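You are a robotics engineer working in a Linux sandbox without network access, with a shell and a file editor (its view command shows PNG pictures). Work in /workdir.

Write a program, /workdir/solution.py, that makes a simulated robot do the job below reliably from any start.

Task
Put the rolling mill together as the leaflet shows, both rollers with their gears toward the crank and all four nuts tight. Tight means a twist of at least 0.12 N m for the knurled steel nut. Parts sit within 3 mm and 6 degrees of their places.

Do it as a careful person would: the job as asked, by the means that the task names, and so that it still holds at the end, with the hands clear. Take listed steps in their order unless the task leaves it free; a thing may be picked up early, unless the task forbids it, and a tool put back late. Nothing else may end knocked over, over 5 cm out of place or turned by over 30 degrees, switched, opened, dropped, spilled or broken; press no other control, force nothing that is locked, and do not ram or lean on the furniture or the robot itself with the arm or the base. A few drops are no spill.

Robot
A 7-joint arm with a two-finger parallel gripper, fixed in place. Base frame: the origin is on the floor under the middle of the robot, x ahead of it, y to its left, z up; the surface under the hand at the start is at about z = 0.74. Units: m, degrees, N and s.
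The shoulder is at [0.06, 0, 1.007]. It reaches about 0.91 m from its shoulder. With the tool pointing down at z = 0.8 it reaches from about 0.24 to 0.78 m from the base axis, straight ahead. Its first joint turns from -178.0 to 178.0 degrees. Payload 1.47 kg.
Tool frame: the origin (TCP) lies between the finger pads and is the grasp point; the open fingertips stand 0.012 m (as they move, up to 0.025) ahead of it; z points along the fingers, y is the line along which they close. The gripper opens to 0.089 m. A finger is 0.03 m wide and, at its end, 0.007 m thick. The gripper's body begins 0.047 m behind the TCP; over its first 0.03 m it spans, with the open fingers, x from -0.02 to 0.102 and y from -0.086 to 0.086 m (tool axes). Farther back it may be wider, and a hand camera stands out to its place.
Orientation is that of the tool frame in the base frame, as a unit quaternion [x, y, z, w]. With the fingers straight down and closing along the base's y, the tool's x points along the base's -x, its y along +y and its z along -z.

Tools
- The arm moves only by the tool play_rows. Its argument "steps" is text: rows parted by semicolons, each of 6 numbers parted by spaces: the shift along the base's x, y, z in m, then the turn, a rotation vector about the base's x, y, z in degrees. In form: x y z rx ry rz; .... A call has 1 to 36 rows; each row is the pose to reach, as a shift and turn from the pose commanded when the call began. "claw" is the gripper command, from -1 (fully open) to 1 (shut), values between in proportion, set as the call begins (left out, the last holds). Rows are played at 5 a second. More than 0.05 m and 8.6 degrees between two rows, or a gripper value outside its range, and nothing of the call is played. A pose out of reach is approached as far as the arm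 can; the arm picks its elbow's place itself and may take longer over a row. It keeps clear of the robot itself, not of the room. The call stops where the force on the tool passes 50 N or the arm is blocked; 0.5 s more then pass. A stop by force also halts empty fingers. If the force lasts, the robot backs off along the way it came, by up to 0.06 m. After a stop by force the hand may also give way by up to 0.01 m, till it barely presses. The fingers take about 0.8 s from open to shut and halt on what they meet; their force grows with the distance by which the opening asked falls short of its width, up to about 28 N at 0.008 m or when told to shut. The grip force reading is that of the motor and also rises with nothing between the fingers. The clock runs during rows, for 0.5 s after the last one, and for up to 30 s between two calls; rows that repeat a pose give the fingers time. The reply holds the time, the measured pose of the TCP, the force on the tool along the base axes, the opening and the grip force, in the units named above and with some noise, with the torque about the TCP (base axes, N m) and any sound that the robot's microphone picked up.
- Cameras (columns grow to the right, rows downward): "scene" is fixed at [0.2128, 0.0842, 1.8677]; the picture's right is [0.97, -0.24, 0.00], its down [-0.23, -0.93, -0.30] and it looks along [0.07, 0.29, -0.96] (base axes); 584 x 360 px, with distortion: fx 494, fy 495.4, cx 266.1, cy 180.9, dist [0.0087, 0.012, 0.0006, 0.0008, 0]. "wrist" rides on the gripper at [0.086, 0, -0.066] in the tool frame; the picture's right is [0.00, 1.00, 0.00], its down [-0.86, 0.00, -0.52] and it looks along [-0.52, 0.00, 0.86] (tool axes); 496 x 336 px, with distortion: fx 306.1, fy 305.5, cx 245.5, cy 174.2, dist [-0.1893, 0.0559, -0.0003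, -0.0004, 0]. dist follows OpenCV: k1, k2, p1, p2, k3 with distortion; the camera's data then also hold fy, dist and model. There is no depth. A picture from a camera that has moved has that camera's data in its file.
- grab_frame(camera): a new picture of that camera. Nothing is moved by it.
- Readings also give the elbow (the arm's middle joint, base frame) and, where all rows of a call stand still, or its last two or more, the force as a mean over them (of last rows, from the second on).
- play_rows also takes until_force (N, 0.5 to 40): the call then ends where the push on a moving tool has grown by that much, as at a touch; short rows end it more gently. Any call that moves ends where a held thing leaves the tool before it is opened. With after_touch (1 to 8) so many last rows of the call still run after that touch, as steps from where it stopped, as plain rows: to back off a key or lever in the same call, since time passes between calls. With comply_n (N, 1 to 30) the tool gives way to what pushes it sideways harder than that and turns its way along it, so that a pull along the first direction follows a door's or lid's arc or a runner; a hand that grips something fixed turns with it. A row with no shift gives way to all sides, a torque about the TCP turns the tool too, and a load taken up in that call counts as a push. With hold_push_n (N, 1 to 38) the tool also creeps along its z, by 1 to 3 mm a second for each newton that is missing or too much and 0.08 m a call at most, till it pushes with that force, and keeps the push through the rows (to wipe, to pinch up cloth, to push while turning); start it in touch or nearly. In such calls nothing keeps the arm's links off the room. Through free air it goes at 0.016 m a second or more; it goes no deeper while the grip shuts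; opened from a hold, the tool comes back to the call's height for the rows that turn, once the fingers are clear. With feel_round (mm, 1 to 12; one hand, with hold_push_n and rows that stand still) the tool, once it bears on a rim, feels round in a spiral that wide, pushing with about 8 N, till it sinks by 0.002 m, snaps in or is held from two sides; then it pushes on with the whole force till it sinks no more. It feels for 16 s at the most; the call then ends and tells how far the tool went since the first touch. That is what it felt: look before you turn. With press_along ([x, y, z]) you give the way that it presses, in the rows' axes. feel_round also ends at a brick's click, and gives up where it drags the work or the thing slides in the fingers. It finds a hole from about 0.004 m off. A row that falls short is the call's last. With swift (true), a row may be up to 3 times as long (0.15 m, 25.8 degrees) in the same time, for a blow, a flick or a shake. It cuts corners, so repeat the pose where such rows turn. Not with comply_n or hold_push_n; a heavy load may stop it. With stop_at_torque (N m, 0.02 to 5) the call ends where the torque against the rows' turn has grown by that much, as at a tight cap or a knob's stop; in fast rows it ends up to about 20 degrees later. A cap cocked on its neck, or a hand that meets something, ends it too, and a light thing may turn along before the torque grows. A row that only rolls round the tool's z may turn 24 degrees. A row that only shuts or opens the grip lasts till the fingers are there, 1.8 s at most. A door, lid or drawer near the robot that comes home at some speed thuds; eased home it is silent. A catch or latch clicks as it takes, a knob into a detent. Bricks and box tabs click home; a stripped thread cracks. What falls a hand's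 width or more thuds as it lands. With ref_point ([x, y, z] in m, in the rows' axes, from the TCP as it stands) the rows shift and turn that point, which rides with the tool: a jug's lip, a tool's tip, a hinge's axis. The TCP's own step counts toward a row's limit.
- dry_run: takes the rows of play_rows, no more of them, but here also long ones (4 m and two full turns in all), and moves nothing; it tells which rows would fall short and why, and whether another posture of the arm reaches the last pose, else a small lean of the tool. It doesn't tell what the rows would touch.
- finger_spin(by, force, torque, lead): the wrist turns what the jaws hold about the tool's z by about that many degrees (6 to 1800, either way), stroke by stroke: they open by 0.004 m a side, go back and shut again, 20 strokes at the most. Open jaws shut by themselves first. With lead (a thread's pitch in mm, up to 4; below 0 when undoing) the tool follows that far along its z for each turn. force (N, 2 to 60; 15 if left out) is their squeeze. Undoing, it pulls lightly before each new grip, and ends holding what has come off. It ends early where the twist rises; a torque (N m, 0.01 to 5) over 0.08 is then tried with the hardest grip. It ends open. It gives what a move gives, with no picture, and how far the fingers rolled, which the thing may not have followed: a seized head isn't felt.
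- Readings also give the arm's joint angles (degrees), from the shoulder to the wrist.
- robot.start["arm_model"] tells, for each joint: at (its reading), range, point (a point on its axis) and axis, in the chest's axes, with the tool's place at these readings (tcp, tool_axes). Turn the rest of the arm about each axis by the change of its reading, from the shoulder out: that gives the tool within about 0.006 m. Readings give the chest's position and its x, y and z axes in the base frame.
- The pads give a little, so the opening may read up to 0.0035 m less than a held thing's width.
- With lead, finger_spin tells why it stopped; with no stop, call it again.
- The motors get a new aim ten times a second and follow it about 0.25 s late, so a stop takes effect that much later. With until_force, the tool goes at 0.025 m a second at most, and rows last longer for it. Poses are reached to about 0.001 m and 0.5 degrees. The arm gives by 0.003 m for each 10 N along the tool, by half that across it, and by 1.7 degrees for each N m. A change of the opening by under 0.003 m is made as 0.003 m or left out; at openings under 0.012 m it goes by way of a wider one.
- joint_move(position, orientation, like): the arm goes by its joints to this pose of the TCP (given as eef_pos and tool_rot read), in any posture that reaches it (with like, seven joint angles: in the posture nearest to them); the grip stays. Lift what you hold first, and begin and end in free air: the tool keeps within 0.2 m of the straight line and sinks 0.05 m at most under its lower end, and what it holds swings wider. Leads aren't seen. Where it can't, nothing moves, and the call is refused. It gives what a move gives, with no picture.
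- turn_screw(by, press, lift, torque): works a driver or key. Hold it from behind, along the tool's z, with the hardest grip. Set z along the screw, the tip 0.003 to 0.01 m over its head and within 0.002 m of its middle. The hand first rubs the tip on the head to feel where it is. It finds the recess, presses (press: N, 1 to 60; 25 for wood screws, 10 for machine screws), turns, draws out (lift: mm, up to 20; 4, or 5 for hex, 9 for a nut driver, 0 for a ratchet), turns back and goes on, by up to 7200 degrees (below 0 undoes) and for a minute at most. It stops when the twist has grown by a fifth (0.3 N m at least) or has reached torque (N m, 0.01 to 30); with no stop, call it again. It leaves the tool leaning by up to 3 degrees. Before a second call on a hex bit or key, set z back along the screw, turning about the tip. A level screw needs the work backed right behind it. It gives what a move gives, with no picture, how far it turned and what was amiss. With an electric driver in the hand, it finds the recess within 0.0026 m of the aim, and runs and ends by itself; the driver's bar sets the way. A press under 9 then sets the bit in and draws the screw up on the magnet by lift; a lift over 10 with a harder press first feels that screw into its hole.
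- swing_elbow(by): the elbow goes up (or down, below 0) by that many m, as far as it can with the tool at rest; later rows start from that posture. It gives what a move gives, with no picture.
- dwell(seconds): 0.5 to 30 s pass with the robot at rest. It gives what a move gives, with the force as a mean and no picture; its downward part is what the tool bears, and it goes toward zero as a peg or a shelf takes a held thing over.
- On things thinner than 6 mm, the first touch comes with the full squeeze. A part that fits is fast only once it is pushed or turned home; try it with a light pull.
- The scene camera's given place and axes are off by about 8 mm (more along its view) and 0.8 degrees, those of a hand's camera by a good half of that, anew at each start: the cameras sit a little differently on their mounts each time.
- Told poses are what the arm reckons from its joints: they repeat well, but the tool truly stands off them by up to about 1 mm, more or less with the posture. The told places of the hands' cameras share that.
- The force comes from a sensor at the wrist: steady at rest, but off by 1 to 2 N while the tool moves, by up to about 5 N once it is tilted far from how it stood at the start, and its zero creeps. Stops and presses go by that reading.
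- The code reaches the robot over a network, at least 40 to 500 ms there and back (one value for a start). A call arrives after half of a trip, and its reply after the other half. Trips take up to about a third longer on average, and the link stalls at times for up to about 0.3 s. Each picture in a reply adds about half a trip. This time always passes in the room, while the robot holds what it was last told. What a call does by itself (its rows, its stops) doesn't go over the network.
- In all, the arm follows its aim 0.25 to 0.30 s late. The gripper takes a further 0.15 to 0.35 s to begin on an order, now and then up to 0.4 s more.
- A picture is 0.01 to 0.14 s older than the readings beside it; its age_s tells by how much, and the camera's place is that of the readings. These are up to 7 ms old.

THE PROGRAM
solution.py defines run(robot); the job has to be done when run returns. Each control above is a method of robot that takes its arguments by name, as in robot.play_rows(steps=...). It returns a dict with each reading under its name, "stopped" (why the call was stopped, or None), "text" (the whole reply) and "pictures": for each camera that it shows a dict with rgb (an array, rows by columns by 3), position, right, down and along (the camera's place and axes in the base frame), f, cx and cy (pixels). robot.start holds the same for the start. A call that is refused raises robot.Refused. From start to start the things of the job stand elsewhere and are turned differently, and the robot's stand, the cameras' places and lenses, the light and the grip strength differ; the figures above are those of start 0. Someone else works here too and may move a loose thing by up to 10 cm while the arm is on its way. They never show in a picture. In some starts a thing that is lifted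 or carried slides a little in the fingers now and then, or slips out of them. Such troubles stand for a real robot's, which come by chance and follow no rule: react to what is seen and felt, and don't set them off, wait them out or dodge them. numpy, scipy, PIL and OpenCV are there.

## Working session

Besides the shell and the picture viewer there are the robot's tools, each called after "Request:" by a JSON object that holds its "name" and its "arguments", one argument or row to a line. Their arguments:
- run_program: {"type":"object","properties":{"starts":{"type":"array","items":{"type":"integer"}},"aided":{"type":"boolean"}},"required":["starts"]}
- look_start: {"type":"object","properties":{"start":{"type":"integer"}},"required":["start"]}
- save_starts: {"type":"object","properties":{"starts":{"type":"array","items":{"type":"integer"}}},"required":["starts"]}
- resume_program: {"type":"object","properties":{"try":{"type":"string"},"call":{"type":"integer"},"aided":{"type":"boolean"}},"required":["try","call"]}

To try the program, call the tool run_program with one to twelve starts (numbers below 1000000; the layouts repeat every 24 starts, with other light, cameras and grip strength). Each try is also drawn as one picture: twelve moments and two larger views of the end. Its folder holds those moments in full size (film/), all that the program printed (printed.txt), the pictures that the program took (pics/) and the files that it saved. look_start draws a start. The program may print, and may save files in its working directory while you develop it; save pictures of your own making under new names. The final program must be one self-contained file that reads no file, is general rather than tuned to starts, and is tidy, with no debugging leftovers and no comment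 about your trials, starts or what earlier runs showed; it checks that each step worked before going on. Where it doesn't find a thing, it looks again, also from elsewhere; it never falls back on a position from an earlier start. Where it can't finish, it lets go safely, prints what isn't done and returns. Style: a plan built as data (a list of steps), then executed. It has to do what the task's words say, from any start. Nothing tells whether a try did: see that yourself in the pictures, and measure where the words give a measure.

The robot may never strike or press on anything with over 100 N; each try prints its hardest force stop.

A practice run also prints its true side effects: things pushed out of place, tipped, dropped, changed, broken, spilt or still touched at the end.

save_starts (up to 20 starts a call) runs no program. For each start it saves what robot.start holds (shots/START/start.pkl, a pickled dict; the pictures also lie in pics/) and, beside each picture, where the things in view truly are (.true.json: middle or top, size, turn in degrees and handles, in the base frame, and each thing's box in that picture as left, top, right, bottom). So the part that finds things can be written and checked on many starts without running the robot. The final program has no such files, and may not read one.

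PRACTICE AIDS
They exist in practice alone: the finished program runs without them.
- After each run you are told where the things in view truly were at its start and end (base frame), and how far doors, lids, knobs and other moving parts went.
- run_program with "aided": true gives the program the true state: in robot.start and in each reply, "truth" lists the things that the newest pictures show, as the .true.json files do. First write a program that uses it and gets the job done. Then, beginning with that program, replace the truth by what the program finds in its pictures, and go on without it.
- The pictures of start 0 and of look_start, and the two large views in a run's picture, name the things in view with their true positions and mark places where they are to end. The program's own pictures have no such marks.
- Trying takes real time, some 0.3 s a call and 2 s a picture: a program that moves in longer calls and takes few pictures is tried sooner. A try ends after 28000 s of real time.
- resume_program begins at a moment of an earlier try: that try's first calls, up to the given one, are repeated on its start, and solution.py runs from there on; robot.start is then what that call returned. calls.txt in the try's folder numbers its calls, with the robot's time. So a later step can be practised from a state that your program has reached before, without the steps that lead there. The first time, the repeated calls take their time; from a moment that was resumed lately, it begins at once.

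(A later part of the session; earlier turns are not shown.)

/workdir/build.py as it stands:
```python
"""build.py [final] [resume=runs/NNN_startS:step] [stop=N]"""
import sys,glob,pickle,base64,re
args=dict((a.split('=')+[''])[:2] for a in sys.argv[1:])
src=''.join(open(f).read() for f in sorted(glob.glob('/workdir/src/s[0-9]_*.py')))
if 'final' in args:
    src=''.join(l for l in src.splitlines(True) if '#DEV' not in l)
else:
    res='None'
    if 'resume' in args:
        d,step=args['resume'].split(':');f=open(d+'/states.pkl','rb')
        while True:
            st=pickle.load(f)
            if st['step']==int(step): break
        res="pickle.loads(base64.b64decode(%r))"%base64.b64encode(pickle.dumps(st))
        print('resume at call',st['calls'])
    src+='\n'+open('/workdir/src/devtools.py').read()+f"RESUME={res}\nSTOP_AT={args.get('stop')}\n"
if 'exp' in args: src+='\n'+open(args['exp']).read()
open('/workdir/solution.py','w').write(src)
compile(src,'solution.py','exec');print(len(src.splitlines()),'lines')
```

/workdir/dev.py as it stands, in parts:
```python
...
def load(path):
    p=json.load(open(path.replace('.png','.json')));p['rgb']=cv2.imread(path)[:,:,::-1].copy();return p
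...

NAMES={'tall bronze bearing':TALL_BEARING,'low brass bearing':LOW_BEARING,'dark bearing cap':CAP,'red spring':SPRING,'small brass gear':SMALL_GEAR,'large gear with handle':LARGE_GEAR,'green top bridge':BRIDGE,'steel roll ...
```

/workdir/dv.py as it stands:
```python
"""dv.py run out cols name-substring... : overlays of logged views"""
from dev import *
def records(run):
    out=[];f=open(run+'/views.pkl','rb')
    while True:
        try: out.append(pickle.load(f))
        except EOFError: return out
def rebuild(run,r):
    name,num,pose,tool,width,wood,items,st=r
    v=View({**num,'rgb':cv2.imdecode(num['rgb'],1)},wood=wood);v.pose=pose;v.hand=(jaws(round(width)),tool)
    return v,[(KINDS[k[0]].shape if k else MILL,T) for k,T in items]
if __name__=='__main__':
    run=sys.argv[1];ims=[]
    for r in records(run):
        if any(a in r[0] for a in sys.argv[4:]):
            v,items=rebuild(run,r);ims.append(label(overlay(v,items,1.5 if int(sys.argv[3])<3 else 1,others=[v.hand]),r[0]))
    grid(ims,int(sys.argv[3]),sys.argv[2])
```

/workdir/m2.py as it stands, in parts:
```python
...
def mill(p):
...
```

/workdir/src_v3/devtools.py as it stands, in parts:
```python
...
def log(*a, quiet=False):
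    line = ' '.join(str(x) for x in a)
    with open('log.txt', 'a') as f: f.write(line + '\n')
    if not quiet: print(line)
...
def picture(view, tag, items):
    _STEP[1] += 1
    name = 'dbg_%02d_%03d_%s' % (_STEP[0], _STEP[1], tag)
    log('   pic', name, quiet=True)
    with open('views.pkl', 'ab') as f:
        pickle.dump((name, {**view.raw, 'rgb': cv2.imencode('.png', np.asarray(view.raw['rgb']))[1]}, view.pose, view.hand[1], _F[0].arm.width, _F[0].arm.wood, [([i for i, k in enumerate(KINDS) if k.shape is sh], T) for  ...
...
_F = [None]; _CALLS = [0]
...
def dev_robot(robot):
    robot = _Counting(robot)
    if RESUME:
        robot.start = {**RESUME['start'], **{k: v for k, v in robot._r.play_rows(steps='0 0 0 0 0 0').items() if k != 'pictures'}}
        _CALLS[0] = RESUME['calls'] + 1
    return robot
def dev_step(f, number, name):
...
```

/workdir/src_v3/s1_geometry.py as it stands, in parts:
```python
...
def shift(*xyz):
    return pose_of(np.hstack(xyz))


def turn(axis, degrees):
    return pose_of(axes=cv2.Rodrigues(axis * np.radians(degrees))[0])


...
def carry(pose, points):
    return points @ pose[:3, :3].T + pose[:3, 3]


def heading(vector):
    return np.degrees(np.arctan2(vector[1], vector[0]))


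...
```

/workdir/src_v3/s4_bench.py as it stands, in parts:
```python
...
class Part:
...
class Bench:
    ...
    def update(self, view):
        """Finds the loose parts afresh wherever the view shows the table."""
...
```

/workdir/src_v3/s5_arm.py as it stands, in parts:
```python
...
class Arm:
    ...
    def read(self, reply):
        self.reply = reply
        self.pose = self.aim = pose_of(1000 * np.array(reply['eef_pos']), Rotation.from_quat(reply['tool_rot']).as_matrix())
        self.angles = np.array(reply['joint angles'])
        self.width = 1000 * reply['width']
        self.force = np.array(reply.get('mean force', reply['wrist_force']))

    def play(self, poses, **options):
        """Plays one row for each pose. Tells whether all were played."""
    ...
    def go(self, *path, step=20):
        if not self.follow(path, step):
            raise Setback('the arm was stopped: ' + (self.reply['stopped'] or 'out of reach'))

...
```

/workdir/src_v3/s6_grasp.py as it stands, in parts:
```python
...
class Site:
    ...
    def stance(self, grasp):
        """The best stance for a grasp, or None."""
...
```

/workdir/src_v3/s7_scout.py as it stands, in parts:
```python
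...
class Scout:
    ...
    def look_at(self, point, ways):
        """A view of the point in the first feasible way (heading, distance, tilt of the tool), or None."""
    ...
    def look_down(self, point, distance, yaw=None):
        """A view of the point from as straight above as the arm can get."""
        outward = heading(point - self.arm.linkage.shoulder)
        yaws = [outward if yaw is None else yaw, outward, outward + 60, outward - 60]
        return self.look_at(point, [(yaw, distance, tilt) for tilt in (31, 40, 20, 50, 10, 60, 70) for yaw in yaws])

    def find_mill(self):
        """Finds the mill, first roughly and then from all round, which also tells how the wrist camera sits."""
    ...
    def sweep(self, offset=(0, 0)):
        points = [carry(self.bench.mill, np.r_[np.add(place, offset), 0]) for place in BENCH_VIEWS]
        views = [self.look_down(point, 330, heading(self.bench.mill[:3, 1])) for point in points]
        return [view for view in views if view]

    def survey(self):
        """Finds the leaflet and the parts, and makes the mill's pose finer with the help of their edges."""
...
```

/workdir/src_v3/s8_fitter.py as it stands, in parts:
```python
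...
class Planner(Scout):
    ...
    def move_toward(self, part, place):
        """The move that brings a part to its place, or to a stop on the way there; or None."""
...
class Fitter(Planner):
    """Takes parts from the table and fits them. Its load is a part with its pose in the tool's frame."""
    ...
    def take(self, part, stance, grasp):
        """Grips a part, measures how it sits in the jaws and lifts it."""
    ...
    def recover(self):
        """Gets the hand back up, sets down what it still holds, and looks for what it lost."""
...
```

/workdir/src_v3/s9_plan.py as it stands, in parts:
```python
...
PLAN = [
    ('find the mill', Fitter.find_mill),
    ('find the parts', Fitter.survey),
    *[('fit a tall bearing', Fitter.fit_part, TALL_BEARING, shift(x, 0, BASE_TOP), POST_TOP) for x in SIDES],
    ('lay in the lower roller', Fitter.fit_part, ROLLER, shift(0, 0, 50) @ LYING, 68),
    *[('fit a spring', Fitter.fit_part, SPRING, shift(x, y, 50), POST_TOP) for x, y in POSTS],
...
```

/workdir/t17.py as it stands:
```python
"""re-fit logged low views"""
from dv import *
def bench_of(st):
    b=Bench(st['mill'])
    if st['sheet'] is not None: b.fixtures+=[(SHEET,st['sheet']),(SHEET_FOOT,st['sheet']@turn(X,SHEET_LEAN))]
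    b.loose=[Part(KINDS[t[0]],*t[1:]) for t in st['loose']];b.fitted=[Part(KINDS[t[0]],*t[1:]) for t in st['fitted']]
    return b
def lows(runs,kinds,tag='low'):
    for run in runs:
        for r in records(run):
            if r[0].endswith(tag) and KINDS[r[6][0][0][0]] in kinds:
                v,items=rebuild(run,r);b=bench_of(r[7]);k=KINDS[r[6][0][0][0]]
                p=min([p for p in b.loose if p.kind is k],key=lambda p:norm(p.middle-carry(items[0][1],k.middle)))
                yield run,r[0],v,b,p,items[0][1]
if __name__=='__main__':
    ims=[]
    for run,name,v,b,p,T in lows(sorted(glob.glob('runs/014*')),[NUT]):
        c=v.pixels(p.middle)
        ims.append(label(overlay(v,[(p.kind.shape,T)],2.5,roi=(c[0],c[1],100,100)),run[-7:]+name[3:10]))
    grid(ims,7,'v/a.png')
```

```bash
cd /workdir && cat > t28.py <<'EOF'
import re,sys,glob,numpy as np
np.set_printoptions(precision=1,suppress=True,linewidth=200)
def seqs(run):
    cur=[];what=''
    for l in open(run+'/log.txt').read().splitlines()+['==']:
        if l.strip().startswith('lower'):
            v=[float(x) for x in re.findall(r'-?\d+\.?\d*(?:e-?\d+)?',l)];cur.append(('touch' in l,*v))
        elif cur and not l.strip().startswith('!'):
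            yield what,hdr,np.array(cur);cur=[]
        if ' at [' in l: what=l.split(' at ')[0]+' '+l.split('lean ')[1];hdr=''
        if 'in hand' in l: hdr+=' hand'+re.sub(r'\s+',' ',l.split('in hand')[1].split('share')[0])
        if 'mill seen' in l: hdr+=' mill'+re.sub(r'\s+',' ',l.split('seen')[1])
if __name__=='__main__':
  for run in sys.argv[1:]:
    print('#',run)
    for what,hdr,S in seqs(run):
        t=S[S[:,0]>0]
        print('%-20s n%2d/%2d first'%(what,len(t),len(S)),('h%4.1f/%2.0f F%s off%s'%(t[0,1],t[0,2],t[0,3:5],t[0,8:10])) if len(t) else '-','| end h%.1f aim%s off%s F%s'%(S[-1,1],S[-1,6:8],S[-1,8:10],S[-1,3:5]),hdr[hdr.find('mill'):])
EOF
python t28.py runs/015_start9 runs/015_start10 runs/015_start5 | cut -c1-175
```

```text
# runs/015_start9
tall bearing 0/0     n37/37 first h78.6/79 F[0.2 0.3] off[0.8 0.8] | end h64.5 aim[ 1.3 -0.9] off[ 0.6 -0.6] F[-0.9 -0.1] mill [0.11 0.25] share 0.88
tall bearing 0/0     n12/15 first h63.3/79 F[-0.1 -0.2] off[-0.2 -0.2] | end h-2.0 aim[-0.8 -0.4] off[-0.8 -0.1] F[ 0.1 -0.2] mill [ 0.25 -0.15] share 0.88
tall bearing 0/0     n 4/ 7 first h77.0/79 F[ 0.  -0.3] off[0.1 0.2] | end h-1.3 aim[-0.  0.] off[-0.2 -0.5] F[ 0.2 -0.8] mill [-0.71 0.32] share 0.78
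roller 0/0           n 1/ 1 first h 0.9/18 F[ 0.  -0.7] off[-0.2 -0. ] | end h0.9 aim[0. 0.] off[-0.2 -0. ] F[ 0.  -0.7] mill [ 0.22 -0.07] share 0.69
spring 0/0           n 0/ 3 first - | end h-1.3 aim[0. 0.] off[-0.2  0.2] F[-0.2 -0.7] mill [0.12 0.17] share 0.80
spring 0/0           n 1/ 3 first h 1.3/68 F[ 0.  -0.5] off[0.4 0. ] | end h1.3 aim[0. 0.] off[0.4 0. ] F[ 0.  -0.5] mill [-0.21 0.01] share 0.88
spring 0/0           n 0/ 3 first - | end h-1.4 aim[0. 0.] off[0.  0.5] F[ 0.2 -0.7] mill [ 0.13 -0.08] share 0.71
spring 15/15         n14/17 first h75.7/77 F[-0.3 -0.4] off[ 0.  -0.2] | end h-2.0 aim[-0.2 -0.9] off[-0.6 -1. ] F[ 0.1 -0.2] mill [ 0.18 -0.15] share 0.82
low bearing 0/0      n 1/ 3 first h 1.0/60 F[-0.4 -0.4] off[0.8 0.1] | end h1.0 aim[0. 0.] off[0.8 0.1] F[-0.4 -0.4] mill [-0.07 -0.33] share 0.69
low bearing 0/0      n15/17 first h57.8/60 F[-0.5 -0.4] off[0.  0.1] | end h1.0 aim[-0.8 -0.4] off[-0.7  0.2] F[-0.1 -0.8] mill [0.31 0.28] share 0.71
roller 0/0           n 1/ 1 first h 0.5/18 F[ 0.  -0.7] off[-0.1 -0.2] | end h0.5 aim[0. 0.] off[-0.1 -0.2] F[ 0.  -0.7] mill [0.19 0.01] share 0.72
bearing cap 15/15    n21/23 first h14.2/29 F[-0.9 -1. ] off[ 0.  -0.5] | end h-2.2 aim[-1.3 -0.9] off[-1.2 -0.8] F[ 0.1 -0.4] mill [ 0.03 -0.22] share 0.81
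bearing cap 0/0      n 0/ 2 first - | end h-1.9 aim[0. 0.] off[ 0.4 -0.1] F[-0.2 -0.6] mill [-0.64 -0.14] share 0.67
bridge 0/0           n 1/ 2 first h 0.5/26 F[-0.1 -0.5] off[0.6 0.1] | end h0.5 aim[0. 0.] off[0.6 0.1] F[-0.1 -0.5] mill [-0.37 -0.33] share 0.86
nut 45/45            n 0/ 1 first - | end h0.3 aim[0. 0.] off[-0.1 -0.2] F[-0.8  0.1] mill [-0.38 -0.52] share 0.75
nut 30/60            n 2/ 2 first h 4.0/ 5 F[ 1.9 -0.2] off[-0.1 -0.1] | end h0.3 aim[0. 0.] off[-0.2 -0.5] F[ 1.9 -0.3] mill [-0.6 0.16] share 0.84
nut 45/45            n 1/ 1 first h 1.0/ 5 F[ 1.1 -1.1] off[0.6 0.2] | end h1.0 aim[0. 0.] off[0.6 0.2] F[ 1.1 -1.1] mill [-0.58 0.46] share 0.86
nut 45/45            n 0/ 1 first - | end h-0.1 aim[0. 0.] off[ 0.3 -0.7] F[-0.6  0.2] mill [-0.73 -0.07] share 0.88
small gear 0/0       n 2/ 3 first h10.5/26 F[-0.3  0.1] off[-0.  -0.1] | end h1.2 aim[0. 0.] off[-0.2 -0.2] F[-0.7  0.2] mill [0.18 0.33] share 0.68
small gear 0/0       n 1/ 2 first h 1.2/26 F[-0.1  0.5] off[ 0.3 -0.3] | end h1.2 aim[0. 0.] off[ 0.3 -0.3] F[-0.1  0.5] mill [-0.79 0.81] share 0.73
large gear 15/15     n 1/ 1 first h 0.6/12 F[0.  0.3] off[0.3 0. ] | end h0.6 aim[0. 0.] off[0.3 0. ] F[0.  0.3] mill [-0.29 0.52] share 0.82
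# runs/015_start10
tall bearing 15/15   n 0/ 3 first - | end h-1.7 aim[0. 0.] off[-0.1  0.1] F[-0.9  0.5] mill [ 0.11 -0.19] share 0.78
tall bearing 0/0     n 0/ 3 first - | end h-2.2 aim[0. 0.] off[0.2 0.1] F[-1.1  0. ] mill [ 0.48 -0.2 ] share 0.81
roller 15/0          n 1/ 1 first h 0.6/18 F[-0.8 -0.1] off[-0.1  0.1] | end h0.6 aim[0. 0.] off[-0.1  0.1] F[-0.8 -0.1] mill [-0.27 -0.01] share 0.52
spring 15/15         n 7/ 9 first h65.3/80 F[-1.3 -0.1] off[0.2 0.4] | end h0.7 aim[-0.3 -0.2] off[-0.4  0.2] F[-1.1  0. ] mill [0.48 0.12] share 0.73
spring 0/0           n 0/ 3 first - | end h-1.9 aim[0. 0.] off[0.1 0.2] F[-0.6 -0.1] mill [-0.3 0.14] share 0.82
spring 0/0           n 0/ 3 first - | end h-2.5 aim[0. 0.] off[-0.4  0.1] F[-0.7  0. ] mill [1.3 0.52] share 0.61
spring 0/0           n 3/ 6 first h59.3/74 F[-0.6 -0.1] off[-0.   0.1] | end h-1.8 aim[0.4 0. ] off[-0.  -0.2] F[-0.6 -0.1] mill [0.23 0.71] share 0.69
low bearing 0/0      n 0/ 3 first - | end h0.5 aim[0. 0.] off[0.5 0.4] F[ 0.3 -0.9] mill [ 0.32 -0.37] share 0.62
low bearing 0/0      n 0/ 3 first - | end h1.0 aim[0. 0.] off[0.7 0.6] F[-1.5 -1. ] mill [-0.19 -0.39] share 0.73
roller 0/0           n 1/ 1 first h 0.5/18 F[0.3 0.2] off[ 0.2 -0.1] | end h0.5 aim[0. 0.] off[ 0.2 -0.1] F[0.3 0.2] mill [ 0.37 -1.16] share 0.54
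bearing cap 0/0      n 0/ 3 first - | end h-1.7 aim[0. 0.] off[0.  0.4] F[-0.5  0. ] mill [ 0.55 -0.31] share 0.69
bearing cap 15/15    n 0/ 2 first - | end h-2.3 aim[0. 0.] off[0.2 0.4] F[-0.8  0.2] mill [0.03 0.12] share 0.66
bridge 0/0           n19/20 first h25.6/26 F[-0.5  0.2] off[0.6 0.5] | end h1.1 aim[-0.8 -0.4] off[-0.6  0. ] F[-0.5  0.2] mill [0.57 0.67] share 0.59
nut 30/60            n 1/ 1 first h-0.1/ 5 F[-0.9  0.7] off[-0.3 -0.4] | end h-0.1 aim[0. 0.] off[-0.3 -0.4] F[-0.9  0.7] mill [-0.19 -0. ] share 0.95
nut 30/60            n 1/ 1 first h 0.9/ 5 F[-0.8  1.1] off[0.1 0. ] | end h0.9 aim[0. 0.] off[0.1 0. ] F[-0.8  1.1] mill [-0.16 0.22] share 0.80
nut 30/60            n 2/ 2 first h 3.2/ 5 F[-1.2  2.7] off[-0.1 -0.2] | end h0.6 aim[0. 0.] off[-0.1 -0.9] F[-1.2  2.6] mill [-0.28 0.1 ] share 0.77
nut 15/75            n 0/ 1 first - | end h0.3 aim[0. 0.] off[-0.7 -0.4] F[-3.3  1.4] mill [-0.06 -0.22] share 0.83
small gear 15/15     n45/57 first h11.7/26 F[0.4 5.8] off[0.6 1.1] | end h7.3 aim[ 1.3 -0.9] off[1.6 2. ] F[-4.6  1.1] mill [ 0.67 -0.1 ] share 0.70
small gear 0/0       n 1/ 2 first h 1.0/26 F[-2.3  1.3] off[0.1 0.2] | end h1.0 aim[0. 0.] off[0.1 0.2] F[-2.3  1.3] mill [ 1.5 -0.08] share 0.60
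small gear 0/0       n 0/ 2 first - | end h0.8 aim[0. 0.] off[0.2 0.6] F[-2.8  1. ] mill [0.46 0.01] share 0.68
large gear 15/15     n 1/ 1 first h 0.7/12 F[-2.7  1.4] off[-0.5  0.5] | end h0.7 aim[0. 0.] off[-0.5  0.5] F[-2.7  1.4] mill [ 0.97 -0.25] share 0.70
# runs/015_start5
tall bearing 0/0     n 7/10 first h77.4/79 F[-0.1 -0.2] off[ 0.3 -0.6] | end h-1.8 aim[-0.3 -0.2] off[-0.7 -0.4] F[0.  0.3] mill [0.24 0.11] share 0.89
tall bearing 0/0     n12/15 first h64.5/79 F[ 0.  -0.1] off[0.2 0.1] | end h-2.3 aim[-0.8 -0.4] off[-0.7 -0.6] F[0.  0.1] mill [ 0.02 -0.16] share 0.88
roller 0/0           n 1/ 1 first h 0.5/18 F[ 0.  -0.1] off[-0.3 -0.2] | end h0.5 aim[0. 0.] off[-0.3 -0.2] F[ 0.  -0.1] mill [-0.1 -0.06] share 0.71
spring 0/0           n 0/ 3 first - | end h-1.4 aim[0. 0.] off[-0.4 -0.1] F[0.1 0.1] mill [-0.17 -0.14] share 0.84
spring 0/0           n 0/ 3 first - | end h-1.8 aim[0. 0.] off[0.4 0.1] F[-0.2 -0.1] mill [-0.3 -0.22] share 0.79
spring 15/15         n 0/ 3 first - | end h-1.3 aim[0. 0.] off[0.1 0.6] F[-0.2 -0.2] mill [-0.16 0.18] share 0.80
spring 0/0           n 0/ 3 first - | end h-2.2 aim[0. 0.] off[0.4 0. ] F[ 0.2 -0.4] mill [-0.26 0.07] share 0.82
low bearing 0/0      n 7/ 9 first h45.7/60 F[ 0.1 -0.4] off[0.7 0.1] | end h1.1 aim[-0.3 -0.2] off[-0.2  0.2] F[ 0.1 -0.4] mill [0.04 0.13] share 0.74
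low bearing 0/0      n 7/ 9 first h45.4/60 F[ 0.7 -0.2] off[ 0.5 -0.1] | end h0.8 aim[-0.3 -0.2] off[0.2 0.2] F[ 0.1 -0.7] mill [-0.11 -0.05] share 0.76
roller 0/0           n 1/ 1 first h 0.8/18 F[ 0.1 -0.3] off[0.6 0.2] | end h0.8 aim[0. 0.] off[0.6 0.2] F[ 0.1 -0.3] mill [-0.05 -0.14] share 0.80
bearing cap 0/0      n 1/ 4 first h18.0/32 F[ 0.  -0.6] off[0.5 0.2] | end h-1.9 aim[0. 0.] off[ 0.1 -0.2] F[0.3 0. ] mill [ 0.13 -0.22] share 0.76
bearing cap 0/0      n 0/ 2 first - | end h-2.1 aim[0. 0.] off[0.1 0.2] F[ 0.  -0.4] mill [ 0.01 -0.19] share 0.72
bridge 0/0           n 6/ 7 first h11.7/26 F[-0.2 -1.1] off[0.6 0.4] | end h1.1 aim[-0.3  0.2] off[0.1 0.7] F[0.2 0.2] mill [-0.19 -0.07] share 0.78
nut 0/90             n 0/ 1 first - | end h0.7 aim[0. 0.] off[0.2 0.3] F[-1.1 -0.1] mill [0. 0.] share 0.00
nut 45/45            n 1/ 1 first h 1.2/ 5 F[ 0.8 -0.2] off[-0.3 -0.1] | end h1.2 aim[0. 0.] off[-0.3 -0.1] F[ 0.8 -0.2] mill [0.38 0.15] share 0.88
nut 15/75            n 1/ 1 first h 0.9/ 5 F[0.4 0.4] off[0.1 0.6] | end h0.9 aim[0. 0.] off[0.1 0.6] F[0.4 0.4] mill [0. 0.] share 0.00
nut 15/75            n 1/ 1 first h 1.1/ 5 F[ 0.7 -1. ] off[-0.6  0.3] | end h1.1 aim[0. 0.] off[-0.6  0.3] F[ 0.7 -1. ] mill [0. 0.] share 0.00
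small gear 0/0       n 1/ 2 first h 1.0/26 F[ 1.3 -1.7] off[0.3 0.7] | end h1.0 aim[0. 0.] off[0.3 0.7] F[ 1.3 -1.7] mill [ 0.1 -0.1] share 0.62
small gear 0/0       n 0/ 2 first - | end h0.7 aim[0. 0.] off[0.3 0.2] F[ 0.1 -2. ] mill [ 0.03 -0.3 ] share 0.70
large gear 0/0       n 1/ 1 first h 1.0/12 F[ 1.6 -1. ] off[-0.3  0.5] | end h1.0 aim[0. 0.] off[-0.3  0.5] F[ 1.6 -1. ] mill [0.22 0.12] share 0.93
```

```bash
cd /workdir && cat > t29.py <<'EOF'
from t17 import *
from t28 import seqs
np.set_printoptions(precision=1,suppress=True,linewidth=200)
for run in sorted(glob.glob('runs/01[45]*')):
    O=[r for r in records(run) if r[0].endswith('over')];Q=list(seqs(run))
    if len(O)!=len(Q): print(run,len(O),len(Q));continue
    for r,(what,hdr,S) in zip(O,Q):
        if len(S)<5 or S[-1,1]>2: continue
        tool=r[3];M=r[7]['mill']
        t=S[:,0]>0;k=np.where(t&(S[:,1]>2))[0]
        if not len(k): continue
        good=np.r_[S[k[-1]+1,8:10],0];bad=np.r_[S[k,8:10].mean(0),0]
        rad=turn(Z,heading(M[:3,3]))[:3,:3];tf=turn(Z,heading(tool[:3,0]))[:3,:3]
        print(run[-7:],'%-20s'%what,'n',len(k),'good: radial',(good@rad)[:2],'tool',(good@tf)[:2],'mill',(good@M[:3,:3])[:2],'toolx in mill %.0f'%heading(tool[:3,0]@M[:3,:3]), 'h',np.unique(S[k,1].round()))
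EOF
python t29.py
```

```text
_start1 roller 0/0           n 18 good: radial [-0.6  1.9] tool [-1.9 -0.2] mill [-1.9 -0.2] toolx in mill 0 h [16. 17.]
_start1 spring 15/15         n 2 good: radial [-0.4  0.1] tool [-0.3  0.2] mill [-0.2 -0.3] toolx in mill 105 h [62.]
_start1 bridge 0/0           n 6 good: radial [-0.2  0.1] tool [-0.1 -0.2] mill [-0.1 -0.2] toolx in mill 0 h [11.]
_start2 tall bearing 0/0     n 7 good: radial [-0.3  0.4] tool [-0.2  0.5] mill [-0.5 -0.2] toolx in mill 90 h [65.]
_start2 spring 15/15         n 5 good: radial [-0.4  0. ] tool [-0.3  0.1] mill [-0.1 -0.3] toolx in mill 90 h [63.]
_start2 spring 0/0           n 2 good: radial [ 0.4 -0.1] tool [ 0.4 -0.1] mill [0.2 0.4] toolx in mill 75 h [53. 54.]
_start2 bridge 0/0           n 5 good: radial [-0.5  0.6] tool [-0.6 -0.3] mill [-0.6 -0.3] toolx in mill 0 h [10. 11. 12.]
_start2 large gear 0/0       n 5 good: radial [-0.3  1. ] tool [-1.  -0.1] mill [-1.  -0.1] toolx in mill 0 h [11. 12.]
_start3 low bearing 0/0      n 3 good: radial [ 0.3 -0. ] tool [ 0.3 -0.1] mill [0.1 0.3] toolx in mill 90 h [46.]
_start4 tall bearing 0/0     n 6 good: radial [-0.4 -0.1] tool [-0.4  0. ] mill [-0.  -0.4] toolx in mill 90 h [64. 65.]
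start10 spring 15/15         n 6 good: radial [-0.8  0.1] tool [0.1 0.8] mill [-0.1 -0.8] toolx in mill 180 h [65.]
start10 spring 0/0           n 3 good: radial [ 0.3 -0.1] tool [ 0.3 -0.1] mill [0.1 0.3] toolx in mill 90 h [59.]
start10 bridge 0/0           n 18 good: radial [-0.3  0.7] tool [0.7 0.3] mill [-0.7 -0.3] toolx in mill 180 h [11. 12. 24. 25. 26.]
start11 bridge 0/0           n 5 good: radial [-0.7  0.2] tool [-0.2 -0.7] mill [-0.2 -0.7] toolx in mill 0 h [11. 12.]
start25 bearing cap 0/0      n 2 good: radial [-0.2 -0.1] tool [-0.2 -0. ] mill [ 0.  -0.2] toolx in mill 90 h [18.]
_start5 tall bearing 0/0     n 7 good: radial [-0.5 -0. ] tool [-0.5  0. ] mill [-0.  -0.5] toolx in mill 90 h [64. 65. 77.]
_start5 tall bearing 0/0     n 12 good: radial [-0.9 -0.1] tool [-0.9  0. ] mill [-0.  -0.9] toolx in mill 90 h [64. 65.]
_start5 low bearing 0/0      n 6 good: radial [-0.1  0.2] tool [-0.1  0.2] mill [-0.2 -0.1] toolx in mill 90 h [46.]
_start5 low bearing 0/0      n 6 good: radial [0.1 0.3] tool [0.1 0.3] mill [-0.3  0.1] toolx in mill 90 h [45. 46.]
_start5 bridge 0/0           n 5 good: radial [0.2 0.6] tool [-0.6  0.3] mill [-0.6  0.3] toolx in mill -0 h [12.]
_start7 tall bearing 0/0     n 12 good: radial [-0.3 -0.7] tool [-0.5 -0.7] mill [ 0.7 -0.5] toolx in mill 90 h [64. 65.]
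_start8 spring 15/15         n 13 good: radial [-0.1 -0.5] tool [ 0.4 -0.4] mill [ 0.5 -0.1] toolx in mill 30 h [50. 51.]
_start8 large gear 0/0       n 5 good: radial [-0.4  0.3] tool [0.3 0.4] mill [-0.3 -0.4] toolx in mill 180 h [10. 11.]
_start9 tall bearing 0/0     n 12 good: radial [-1.1  0.2] tool [-1.1  0.4] mill [-0.4 -1.1] toolx in mill 90 h [63. 64. 65.]
_start9 tall bearing 0/0     n 4 good: radial [-0.  -0.1] tool [-0.  -0.1] mill [ 0.1 -0. ] toolx in mill 90 h [63. 64. 77.]
_start9 spring 15/15         n 14 good: radial [-0.9 -0.5] tool [-1.  -0.3] mill [ 0.3 -1. ] toolx in mill 90 h [62. 63. 76.]
_start9 low bearing 0/0      n 14 good: radial [-0.5  0.1] tool [-0.5  0.2] mill [-0.2 -0.5] toolx in mill 90 h [46. 58.]
_start9 bearing cap 15/15    n 21 good: radial [-1.6 -0.1] tool [-1.6  0.2] mill [-0.2 -1.6] toolx in mill 90 h [14. 15.]
```

```bash
cd /workdir && python - <<'EOF'
from t28 import *
for run,k in(('runs/015_start9',0),('runs/015_start11',13)):
    Q=list(seqs(run))
    what,hdr,S=[q for q in Q if len(q[2])>30][0]
    print(what,hdr)
    for s in S[:40]: print('%d h%.1f F%s aim%s off%s'%(s[0],s[1],s[3:6],s[6:8],s[8:10]),end=' | ')
    print()
EOF
```

```text
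tall bearing 0/0  hand [-0.47 -0.21 0.79]  mill [0.11 0.25] share 0.88
1 h78.6 F[ 0.2  0.3 -2.1] aim[0. 0.] off[0.8 0.8] | 1 h77.7 F[-0.6 -0.9 -3.5] aim[0. 0.] off[ 0.4 -0.4] | 1 h78.6 F[ 0.5  0.1 -2.4] aim[-0.  0.] off[0.4 0.8] | 1 h78.6 F[ 0.5  0.1 -2.5] aim[0.4 0. ] off[1. 1.] | 1 h78.4 F[ 0.3 -0.2 -2.2] aim[0.1 0.4] off[0.8 0.9] | 1 h77.3 F[ 0.2 -0.4 -3.2] aim[-0.3  0.2] off[-0.5  0.3] | 1 h77.6 F[ 0.2 -0.5 -3.6] aim[-0.3 -0.2] off[-0.1  0.2] | 1 h77.6 F[-0.3 -0.9 -3.6] aim[ 0.1 -0.4] off[ 0.4 -0.4] | 1 h78.3 F[ 0.2 -0.2 -2.4] aim[0.9 0. ] off[1.5 1. ] | 1 h78.6 F[ 0.3  0.2 -2.4] aim[0.6 0.7] off[0.9 1.2] | 1 h78.4 F[-0.2 -0.3 -2.1] aim[-0.2  0.9] off[0.1 1.6] | 1 h77.6 F[ 0.2 -0.3 -3.5] aim[-0.8  0.4] off[-0.5  0.4] | 1 h64.2 F[ 0.3 -0.1 -3.4] aim[-0.8 -0.4] off[-0.4 -0.1] | 1 h64.4 F[-0.3 -0.3 -3.1] aim[0. 0.] off[-0.1 -0.1] | 1 h64.8 F[-0.5 -0.5 -3.4] aim[-0.  0.] off[0.  0.2] | 1 h64.5 F[-0.5 -0.2 -3.2] aim[0.4 0. ] off[ 0.2 -0.3] | 1 h64.7 F[-0.5 -0.8 -3.4] aim[0.1 0.4] off[-0.4  0.4] | 1 h64.3 F[ 0.1 -0.6 -3.3] aim[-0.3  0.2] off[-0.6  0.4] | 1 h64.5 F[ 0.2  0.  -3. ] aim[-0.3 -0.2] off[-0.4  0.1] | 1 h64.5 F[ 0.1 -0.3 -3.4] aim[ 0.1 -0.4] off[0.2 0. ] | 1 h64.3 F[-1.2 -2.  -3. ] aim[0.9 0. ] off[ 0.2 -0.3] | 1 h64.5 F[-1.5 -2.6 -3. ] aim[0.6 0.7] off[-0.2  0. ] | 1 h64.4 F[-1.7 -2.6 -2.9] aim[-0.2  0.9] off[-0.5  0.6] | 1 h64.4 F[-0.3 -1.1 -3.8] aim[-0.8  0.4] off[-0.5  0.6] | 1 h64.6 F[ 0.  -0.1 -2.9] aim[-0.8 -0.4] off[-0.5  0.3] | 1 h64.4 F[ 0.1  0.2 -3.1] aim[-0.2 -0.9] off[ 0.1 -0.3] | 1 h64.4 F[-0.6 -0.6 -3.5] aim[ 0.6 -0.7] off[ 0.7 -0.4] | 1 h64.5 F[-1.5 -2.3 -3. ] aim[1.6 0. ] off[ 0.7 -0.6] | 1 h64.5 F[-1.6 -2.5 -3. ] aim[1.3 0.9] off[ 0.6 -0.5] | 1 h64.8 F[-1.9 -2.4 -2.3] aim[0.5 1.5] off[0.2 0. ] | 1 h64.3 F[-1.4 -2.7 -3. ] aim[-0.5  1.5] off[-0.5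  0.6] | 1 h64.4 F[ 0.3 -1.  -3.6] aim[-1.3  0.9] off[-0.4  0.3] | 1 h64.4 F[ 1.1 -0.9 -2.5] aim[-1.6  0. ] off[-0.8  0.2] | 1 h64.2 F[ 0.2 -0.1 -2.8] aim[-1.3 -0.9] off[-0.8 -0.1] | 1 h64.4 F[-0.1  0.  -2.5] aim[-0.5 -1.5] off[ 0.3 -1. ] | 1 h64.3 F[-0.4  0.4 -3.1] aim[ 0.5 -1.5] off[ 0.8 -0.6] | 1 h64.5 F[-0.9 -0.1 -3.8] aim[ 1.3 -0.9] off[ 0.6 -0.6] | 
bridge 0/0  hand [ 0.34 0.53 -0.13]  mill [ 0.2 -0.15] share 0.61
1 h16.9 F[ 0.8  0.7 -5.1] aim[0. 0.] off[-0.2 -0. ] | 1 h16.6 F[ 0.3  0.3 -2.7] aim[0. 0.] off[-0.2  0.1] | 1 h16.7 F[-0.2  0.5 -3.2] aim[-0.  0.] off[-0.3 -0.1] | 1 h16.8 F[ 0.3  0.1 -3.3] aim[0.4 0. ] off[ 0.1 -0.1] | 1 h16.9 F[ 0.7  0.  -5.4] aim[0.1 0.4] off[0.  0.7] | 1 h16.5 F[ 0.4  0.  -5.4] aim[-0.3  0.2] off[-0.3  0.4] | 1 h16.7 F[-0.2 -0.4 -2.8] aim[-0.3 -0.2] off[ 0.3 -0.4] | 1 h16.6 F[ 0.2  0.3 -3.3] aim[ 0.1 -0.4] off[-0.1 -0.2] | 1 h16.7 F[-0.1  0.  -4.7] aim[0.9 0. ] off[ 0.1 -0.4] | 1 h16.7 F[-1.4  0.2 -3.7] aim[0.6 0.7] off[0.2 1.3] | 1 h16.3 F[ 0.5  0.1 -5.4] aim[-0.2  0.9] off[-0.3  1.2] | 1 h6.0 F[ 0.7  0.1 -3.1] aim[-0.8  0.4] off[-0.4  0.5] | 1 h5.9 F[-0.1 -0.2 -3.9] aim[0. 0.] off[0.2 0.3] | 1 h6.0 F[ 0.2 -0.1 -3.4] aim[-0.  0.] off[-0.2  0.5] | 1 h6.0 F[-1.1  0.  -4.1] aim[0.4 0. ] off[-0.1  0.1] | 1 h5.9 F[ 0.   0.1 -3.8] aim[0.1 0.4] off[0.  0.3] | 1 h6.0 F[ 0.3 -0.1 -3.3] aim[-0.3  0.2] off[-0.1  0.3] | 1 h5.9 F[ 0.5  0.2 -3.1] aim[-0.3 -0.2] off[0.  0.1] | 1 h6.0 F[ 0.1  0.2 -3.9] aim[ 0.1 -0.4] off[ 0. -0.] | 1 h5.9 F[-3.6  0.5 -3.3] aim[0.9 0. ] off[ 0.1 -0.2] | 1 h5.9 F[-1.   0.  -4.3] aim[0.6 0.7] off[0.2 0.3] | 1 h5.9 F[ 0.5  0.3 -3.3] aim[-0.2  0.9] off[0.1 1.2] | 1 h6.0 F[ 0.8  0.  -2.9] aim[-0.8  0.4] off[-0.3  0.4] | 1 h5.9 F[ 0.7  0.2 -3.1] aim[-0.8 -0.4] off[-0.2  0.2] | 1 h6.7 F[ 0.6  1.3 -5.5] aim[-0.2 -0.9] off[ 0.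 -0.] | 1 h5.9 F[-0.7  0.4 -4.1] aim[ 0.6 -0.7] off[0.1 0.1] | 1 h6.0 F[-0.6  0.  -3.9] aim[1.6 0. ] off[0.  0.4] | 1 h6.0 F[-0.6 -0.2 -3.8] aim[1.3 0.9] off[0.  1.4] | 1 h5.9 F[ 0.2 -0.6 -3.5] aim[0.5 1.5] off[0.  1.8] | 1 h6.0 F[ 0.3 -0.3 -2.7] aim[-0.5  1.5] off[-0.6  1.6] | 1 h6.2 F[ 0.4 -0.1 -3.4] aim[-1.3  0.9] off[-1.1  1.6] | 0 h6.0 F[0.7 0.  0.8] aim[-1.6  0. ] off[-1.1  0.4] | 1 h6.0 F[ 0.8 -0.2 -1.9] aim[-1.6  0. ] off[-1.6  0.5] | 1 h5.8 F[ 0.8  0.3 -3.1] aim[-1.3 -0.9] off[-1.6  0.1] | 1 h6.3 F[ 0.5  1.1 -5.3] aim[-0.5 -1.5] off[-1.2 -0. ] | 0 h6.0 F[-1.5  2.9 -1.2] aim[ 0.5 -1.5] off[ 0.  -0.3] | 1 h6.0 F[-0.2  0.7 -3.5] aim[ 0.5 -1.5] off[ 0.  -0.3] | 1 h6.7 F[-0.6  0.6 -5.3] aim[ 1.3 -0.9] off[ 0.  -0.2] | 
```

```bash
cd /workdir && python - <<'EOF'
import json,glob
t=json.load(open(sorted(glob.glob('shots/3/pics/*.true.json'))[0]));t=t['things'] if isinstance(t,dict) else t
for x in t[:40:5]: print(x)
EOF
cat > e2.py <<'EOF'
def run(robot):
    robot = dev_robot(robot)
    f = Fitter(robot); arm = f.arm; _F[0] = f
    f.find_mill(); f.survey()
    rng = np.random.default_rng(int(abs(f.bench.mill[0, 3]) * 100))
    plain = f.rise
    def drop():
        up = shift(0, 0, rng.uniform(60, 140))
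        tilt = np.r_[rng.normal(0, 14, 2), 0] * (rng.random() < 0.6)
        m = carry(arm.pose, f.load.middle)
        arm.go(up @ shift(m) @ turn(tilt, 1) @ shift(-m) @ arm.aim)
        arm.play([shift(0, 0, 6 * k) @ arm.aim for k in range(1, 6)], claw=1 - min(f.grasp.width + 6, 89) / 44.5)
        log('drop from %.0f tilt %.0f' % (up[2, 3], norm(tilt)), quiet=True)
        plain()
    todo = list(f.bench.loose); rng.shuffle(todo)
    for n, part in enumerate(todo):
        _STEP[0] = n; kind = part.kind
        dev_step(f, n + 2, kind.name)
        try:
            view = f.look_down(part.middle, 290); f.bench.update(view)
            part = [p for p in f.bench.loose if p.kind is kind and norm(p.middle - part.middle) < 6][0]
            place = [s[3] for s in PLAN if len(s) > 3 and s[2] is kind] or [shift(45, 30, 125)]
            move = f.move_toward(part, f.bench.mill @ place[0])
            f.rise = drop
            f.take(part, move.source.stance(move.grasp), move.grasp)
            f.rise = plain; f.load = None
            point = part.middle
            view = f.look_down(point, 330)
            truth = robot.grab_frame(camera='wrist').get('truth', [])
            truth = truth['things'] if isinstance(truth, dict) else truth
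            word = {'tall bearing': 'tall', 'low bearing': 'low b', 'bearing cap': 'cap', 'small gear': 'small brass', 'large gear': 'large'}.get(kind.name, kind.name)
            near = [t for t in truth if word in t['name']]
            if near:
                t = min(near, key=lambda t: norm(1000 * np.array(t.get('middle', t.get('centre'))) - point)); p = 1000 * np.array(t.get('middle', t.get('centre')))
                log(kind.name, 'moved', p - point, {k: v for k, v in t.items() if k in ('size', 'turn', 'tilt', 'turn_deg')}, quiet=True)
                if norm(p - point) < 200: point = p
            picture(view, 'far', [(kind.shape, shift(point))])
            view = f.look_down(point, 260)
            if view: picture(view, 'top', [(kind.shape, shift(point))])
            out = heading(point - arm.linkage.shoulder)
            for yaw in (0, 70, -70):
                view = f.look_at(point, [(out + yaw, 260, t) for t in (0, 10, 60)])
                if view: picture(view, 'side', [(kind.shape, shift(point))])
            f.bench.loose.append(Part(kind, shift(point - part.middle) @ part.pose))
        except Exception as e:
            log('failed', kind.name, repr(e)); f.rise = plain; f.load = None
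            try: f.recover()
            except Exception as e: log('recover', repr(e))
    for view in f.sweep(): picture(view, 'sweep', [])
EOF
python build.py exp=e2.py
```

```text
{'name': 'tall bronze bearing', 'centre': [0.536, 0.261, 0.753], 'size': [0.02, 0.08, 0.026], 'yaw': -119.0, 'tilt': 0, 'foot_top_z': [0.74, 0.766], 'box': [126, 136, 150, 165]}
{'name': 'dark bearing cap', 'centre': [0.407, 0.116, 0.749], 'size': [0.02, 0.08, 0.018], 'yaw': -96.0, 'tilt': 0, 'foot_top_z': [0.74, 0.758], 'box': [181, 181, 193, 211]}
{'name': 'red spring', 'centre': [0.545, 0.012, 0.75], 'size': [0.015, 0.015, 0.02], 'yaw': -118.0, 'tilt': 0, 'foot_top_z': [0.74, 0.76]}
{'name': 'large gear with handle', 'centre': [0.342, -0.187, 0.766], 'size': [0.068, 0.052, 0.052], 'yaw': -126.0, 'tilt': 0, 'foot_top_z': [0.74, 0.792], 'box': [286, 209, 308, 231]}
1600 lines
```

Request:
{"name": "run_program", "arguments": {
  "starts": [26,27,29,32],
  "aided": true
}}

```text
start 26: the program ran to its end; ended at 850 s after 493 calls; force stops 0; side effects: ml nut on the floor; ml foot was dropped, not set down; ml gear was dropped, not set down; ml gear was dropped, not set down; ml cap was dropped, not set down; picture: runs/017_start26/film.png
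truly, at the start (base frame, m): tall bronze bearing middle [0.438, 0.517, 0.753], turned -163.0 degrees; low brass bearing middle [0.207, 0.512, 0.748], turned -39.0 degrees; dark bearing cap middle [0.243, 0.374, 0.749], turned -4.0 degrees; tall bronze bearing middle [0.508, 0.445, 0.753], turned -97.0 degrees; low brass bearing middle [0.394, 0.424, 0.748], turned 23.0 degrees; dark bearing cap middle [0.354, 0.629, 0.749], turned -22.0 degrees; steel roller middle [0.696, 0.096, 0.765], turned 43.0 degrees; steel roller middle [0.749, 0.148, 0.765], turned 43.0 degrees; red spring middle [0.269, 0.504, 0.75], turned -168.0 degrees; red spring middle [0.354, 0.359, 0.75], turned 71.0 degrees; red spring middle [0.34, 0.47, 0.75], turned -158.0 degrees; red spring middle [0.618, 0.339, 0.75], turned 76.0 degrees; green top bridge middle [0.364, 0.176, 0.752], turned -32.0 degrees; small brass gear middle [0.873, 0.281, 0.752], turned 131.0 degrees; small brass gear middle [0.591, 0.266, 0.752], turned -14.0 degrees; large gear with handle middle [0.513, 0.105, 0.766], turned -161.0 degrees
truly, at the end (base frame, m): tall bronze bearing middle [0.434, 0.525, 0.753], turned -167.0 degrees; low brass bearing middle [0.207, 0.516, 0.748], turned -55.0 degrees; dark bearing cap middle [0.242, 0.373, 0.749], turned -4.0 degrees; tall bronze bearing middle [0.524, 0.439, 0.75], turned -121.0 degrees; low brass bearing middle [0.399, 0.423, 0.75], turned 171.0 degrees; dark bearing cap middle [0.321, 0.652, 0.749], turned 165.0 degrees; steel roller middle [0.696, 0.095, 0.765], turned -136.0 degrees; steel roller middle [0.714, 0.134, 0.766], turned 42.0 degrees; red spring middle [0.291, 0.521, 0.747], turned 131.0 degrees; red spring middle [0.354, 0.358, 0.75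], turned 91.0 degrees; red spring middle [0.34, 0.47, 0.75], turned -130.0 degrees; red spring middle [0.542, 0.385, 0.747], turned 133.0 degrees; green top bridge middle [0.366, 0.177, 0.752], turned -35.0 degrees; small brass gear middle [0.874, 0.281, 0.752], turned 125.0 degrees; small brass gear middle [0.651, 0.213, 0.758], turned -101.0 degrees; large gear with handle middle [0.632, 0.058, 0.757], turned -83.0 degrees
spot_mill 0.8788418769836426
spot_mill 0.8281835913658142
mill [485.98 316.05 739.72   0.     0.   -45.11] share 0.89 views 8 mount [-2.52  2.1   0.83 -0.22  0.02 -0.15]
mill [485.97 316.01 739.53   0.     0.   -44.94] share 0.83 views 10 mount [-2.68  2.05  0.76 -0.23  0.06 -0.32]
parts [2, 1, 1, 2, 2, 2, 2, 4, 4]
failed large gear Setback('the arm was stopped: stopped in row 7: the held thing left the tool; the commanded pose is now the measured one')
failed bearing cap Setback('the arm was stopped: out of reach')
failed roller AttributeError("'NoneType' object has no attribute 'source'")

start 27: the program ran to its end; ended at 878 s after 466 calls; force stops 0; side effects: none; picture: runs/017_start27/film.png
truly, at the start (base frame, m): tall bronze bearing middle [0.535, 0.261, 0.753], turned -119.0 degrees; low brass bearing middle [0.509, 0.149, 0.748], turned 79.0 degrees; dark bearing cap middle [0.603, 0.145, 0.749], turned -147.0 degrees; tall bronze bearing middle [0.433, 0.287, 0.753], turned -143.0 degrees; low brass bearing middle [0.365, 0.21, 0.748], turned -175.0 degrees; dark bearing cap middle [0.407, 0.116, 0.749], turned -96.0 degrees; steel roller middle [0.51, -0.375, 0.765], turned -2.0 degrees; steel roller middle [0.584, -0.375, 0.765], turned -2.0 degrees; red spring middle [0.653, 0.057, 0.75], turned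 1.0 degrees; red spring middle [0.428, 0.168, 0.75], turned 14.0 degrees; red spring middle [0.545, 0.012, 0.75], turned -118.0 degrees; red spring middle [0.539, 0.094, 0.75], turned 38.0 degrees; green top bridge middle [0.404, -0.003, 0.752], turned -64.0 degrees; small brass gear middle [0.417, -0.355, 0.752], turned -143.0 degrees; small brass gear middle [0.464, -0.22, 0.752], turned 23.0 degrees; large gear with handle middle [0.342, -0.187, 0.766], turned -126.0 degrees
truly, at the end (base frame, m): tall bronze bearing middle [0.596, 0.342, 0.75], turned 176.0 degrees; low brass bearing middle [0.499, 0.11, 0.75], turned 99.0 degrees; dark bearing cap middle [0.59, 0.191, 0.75], turned 167.0 degrees; tall bronze bearing middle [0.433, 0.287, 0.753], turned -140.0 degrees; low brass bearing middle [0.352, 0.229, 0.75], turned 136.0 degrees; dark bearing cap middle [0.407, 0.116, 0.749], turned -99.0 degrees; steel roller middle [0.51, -0.375, 0.765], turned 179.0 degrees; steel roller middle [0.55, -0.391, 0.765], turned -3.0 degrees; red spring middle [0.702, 0.03, 0.747], turned -69.0 degrees; red spring middle [0.429, 0.168, 0.75], turned 18.0 degrees; red spring middle [0.543, 0.012, 0.75], turned -85.0 degrees; red spring middle [0.538, 0.078, 0.75], turned 33.0 degrees; green top bridge middle [0.397, -0.006, 0.752], turned -62.0 degrees; small brass gear middle [0.46, -0.423, 0.754], turned 17.0 degrees; small brass gear middle [0.463, -0.22, 0.752], turned 32.0 degrees; large gear with handle middle [0.341, -0.186, 0.766], turned -126.0 degrees
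spot_mill 0.7871369123458862
spot_mill 0.8650708198547363
mill [516.26 -70.53 739.8    0.     0.   -89.96] share 0.91 views 8 mount [-2.56 -2.    2.55 -0.7   0.43 -0.2 ]
mill [516.28 -70.52 739.57  -0.    -0.   -90.08] share 0.88 views 10 mount [-2.22 -2.01  2.57 -0.68  0.36 -0.09]
parts [2, 1, 1, 2, 2, 2, 2, 4, 4]
failed roller AttributeError("'NoneType' object has no attribute 'source'")
failed spring IndexError('list index out of range')

start 29: the program ran to its end; ended at 1038 s after 497 calls; force stops 0; side effects: ml nut on the floor; picture: runs/017_start29/film.png
truly, at the start (base frame, m): tall bronze bearing middle [0.207, 0.47, 0.753], turned 173.0 degrees; low brass bearing middle [0.463, 0.476, 0.748], turned 16.0 degrees; dark bearing cap middle [0.143, 0.53, 0.749], turned 143.0 degrees; tall bronze bearing middle [0.28, 0.533, 0.753], turned -144.0 degrees; low brass bearing middle [0.38, 0.577, 0.748], turned 48.0 degrees; dark bearing cap middle [0.343, 0.424, 0.749], turned 89.0 degrees; steel roller middle [0.661, 0.131, 0.765], turned 43.0 degrees; steel roller middle [0.713, 0.183, 0.765], turned 43.0 degrees; red spring middle [0.366, 0.508, 0.75], turned 159.0 degrees; red spring middle [0.298, 0.662, 0.75], turned 48.0 degrees; red spring middle [0.266, 0.438, 0.75], turned -62.0 degrees; red spring middle [0.075, 0.496, 0.75], turned 177.0 degrees; green top bridge middle [0.279, 0.318, 0.752], turned -98.0 degrees; small brass gear middle [0.715, 0.0, 0.752], turned -58.0 degrees; small brass gear middle [0.527, 0.258, 0.752], turned 141.0 degrees; large gear with handle middle [0.457, 0.208, 0.766], turned 105.0 degrees
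truly, at the end (base frame, m): tall bronze bearing middle [0.206, 0.464, 0.753], turned -179.0 degrees; low brass bearing middle [0.462, 0.476, 0.748], turned 16.0 degrees; dark bearing cap middle [0.184, 0.521, 0.749], turned -8.0 degrees; tall bronze bearing middle [0.232, 0.515, 0.753], turned 1.0 degrees; low brass bearing middle [0.354, 0.567, 0.748], turned -104.0 degrees; dark bearing cap middle [0.343, 0.455, 0.75], turned -104.0 degrees; steel roller middle [0.66, 0.13, 0.765], turned -135.0 degrees; steel roller middle [0.688, 0.157, 0.766], turned 46.0 degrees; red spring middle [0.365, 0.509, 0.75], turned -156.0 degrees; red spring middle [0.287, 0.671, 0.747], turned 51.0 degrees; red spring middle [0.226, 0.461, 0.75], turned -153.0 degrees; red spring middle [0.08, 0.451, 0.75], turned -154.0 degrees; green top bridge middle [0.278, 0.318, 0.752], turned -98.0 degrees; small brass gear middle [0.715, 0.0, 0.752], turned -73.0 degrees; small brass gear middle [0.527, 0.258, 0.752], turned 153.0 degrees; large gear with handle middle [0.418, 0.217, 0.766], turned 107.0 degrees
spot_mill 0.5
spot_mill 0.6330993175506592
spot_mill 0.8385552167892456
mill [449.42 352.73 739.87   0.     0.   -45.09] share 0.92 views 8 mount [ 0.67 -0.05 -9.03 -0.24 -0.35 -0.14]
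mill [449.51 352.67 739.71   0.     0.   -44.9 ] share 0.88 views 10 mount [ 0.61  0.25 -9.11 -0.17 -0.34 -0.35]
parts [2, 1, 1, 2, 2, 2, 2, 4, 4]
failed nut IndexError('list index out of range')

start 32: the program ran to its end; ended at 847 s after 459 calls; force stops 0; side effects: ml gear on the floor; ml gear was dropped, not set down; ml cap was dropped, not set down; ml foot was dropped, not set down; ml saddle was dropped, not set down; picture: runs/017_start32/film.png
truly, at the start (base frame, m): tall bronze bearing middle [0.267, 0.509, 0.753], turned -1.0 degrees; low brass bearing middle [0.202, 0.416, 0.748], turned -128.0 degrees; dark bearing cap middle [0.22, 0.584, 0.749], turned 96.0 degrees; tall bronze bearing middle [0.547, 0.556, 0.753], turned 70.0 degrees; low brass bearing middle [0.371, 0.515, 0.748], turned 51.0 degrees; dark bearing cap middle [0.394, 0.67, 0.749], turned 142.0 degrees; steel roller middle [0.696, 0.237, 0.765], turned 43.0 degrees; steel roller middle [0.749, 0.289, 0.765], turned 43.0 degrees; red spring middle [0.452, 0.57, 0.75], turned 148.0 degrees; red spring middle [0.148, 0.65, 0.75], turned 97.0 degrees; red spring middle [0.295, 0.686, 0.75], turned -51.0 degrees; red spring middle [0.232, 0.703, 0.75], turned 98.0 degrees; green top bridge middle [0.36, 0.375, 0.752], turned -110.0 degrees; small brass gear middle [0.546, 0.144, 0.752], turned 127.0 degrees; small brass gear middle [0.659, 0.063, 0.752], turned 51.0 degrees; large gear with handle middle [0.566, 0.347, 0.766], turned 78.0 degrees
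truly, at the end (base frame, m): tall bronze bearing middle [0.291, 0.483, 0.75], turned -62.0 degrees; low brass bearing middle [0.231, 0.431, 0.75], turned 150.0 degrees; dark bearing cap middle [0.22, 0.584, 0.749], turned 97.0 degrees; tall bronze bearing middle [0.606, 0.512, 0.753], turned -173.0 degrees; low brass bearing middle [0.457, 0.618, 0.75], turned -77.0 degrees; dark bearing cap middle [0.374, 0.687, 0.749], turned 124.0 degrees; steel roller middle [0.713, 0.275, 0.766], turned 54.0 degrees; steel roller middle [0.749, 0.29, 0.765], turned 45.0 degrees; red spring middle [0.487, 0.701, 0.75], turned 73.0 degrees; red spring middle [0.148, 0.65, 0.75], turned 110.0 degrees; red spring middle [0.216, 0.655, 0.75], turned -57.0 degrees; red spring middle [0.226, 0.724, 0.747], turned 2.0 degrees; green top bridge middle [0.352, 0.377, 0.752], turned -112.0 degrees; small brass gear middle [0.66, 0.064, 0.752], turned 60.0 degrees; large gear with handle middle [0.566, 0.347, 0.766], turned 77.0 degrees; knurled steel nut middle [0.488, 0.221, 0.751], turned -80.0 degrees
spot_mill 0.901268720626831
spot_mill 0.838068425655365
mill [486.65 458.43 739.81   0.     0.   -45.17] share 0.92 views 8 mount [-1.92 -1.12 -4.33 -0.15  0.2   0.42]
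mill [486.69 458.4  739.4    0.     0.   -45.04] share 0.88 views 10 mount [-1.91 -1.04 -4.59 -0.12  0.2   0.27]
parts [2, 1, 1, 2, 2, 2, 2, 4, 4]
failed spring Setback('the spring is not where it was')
failed roller AttributeError("'NoneType' object has no attribute 'source'")
failed spring IndexError('list index out of range')
```

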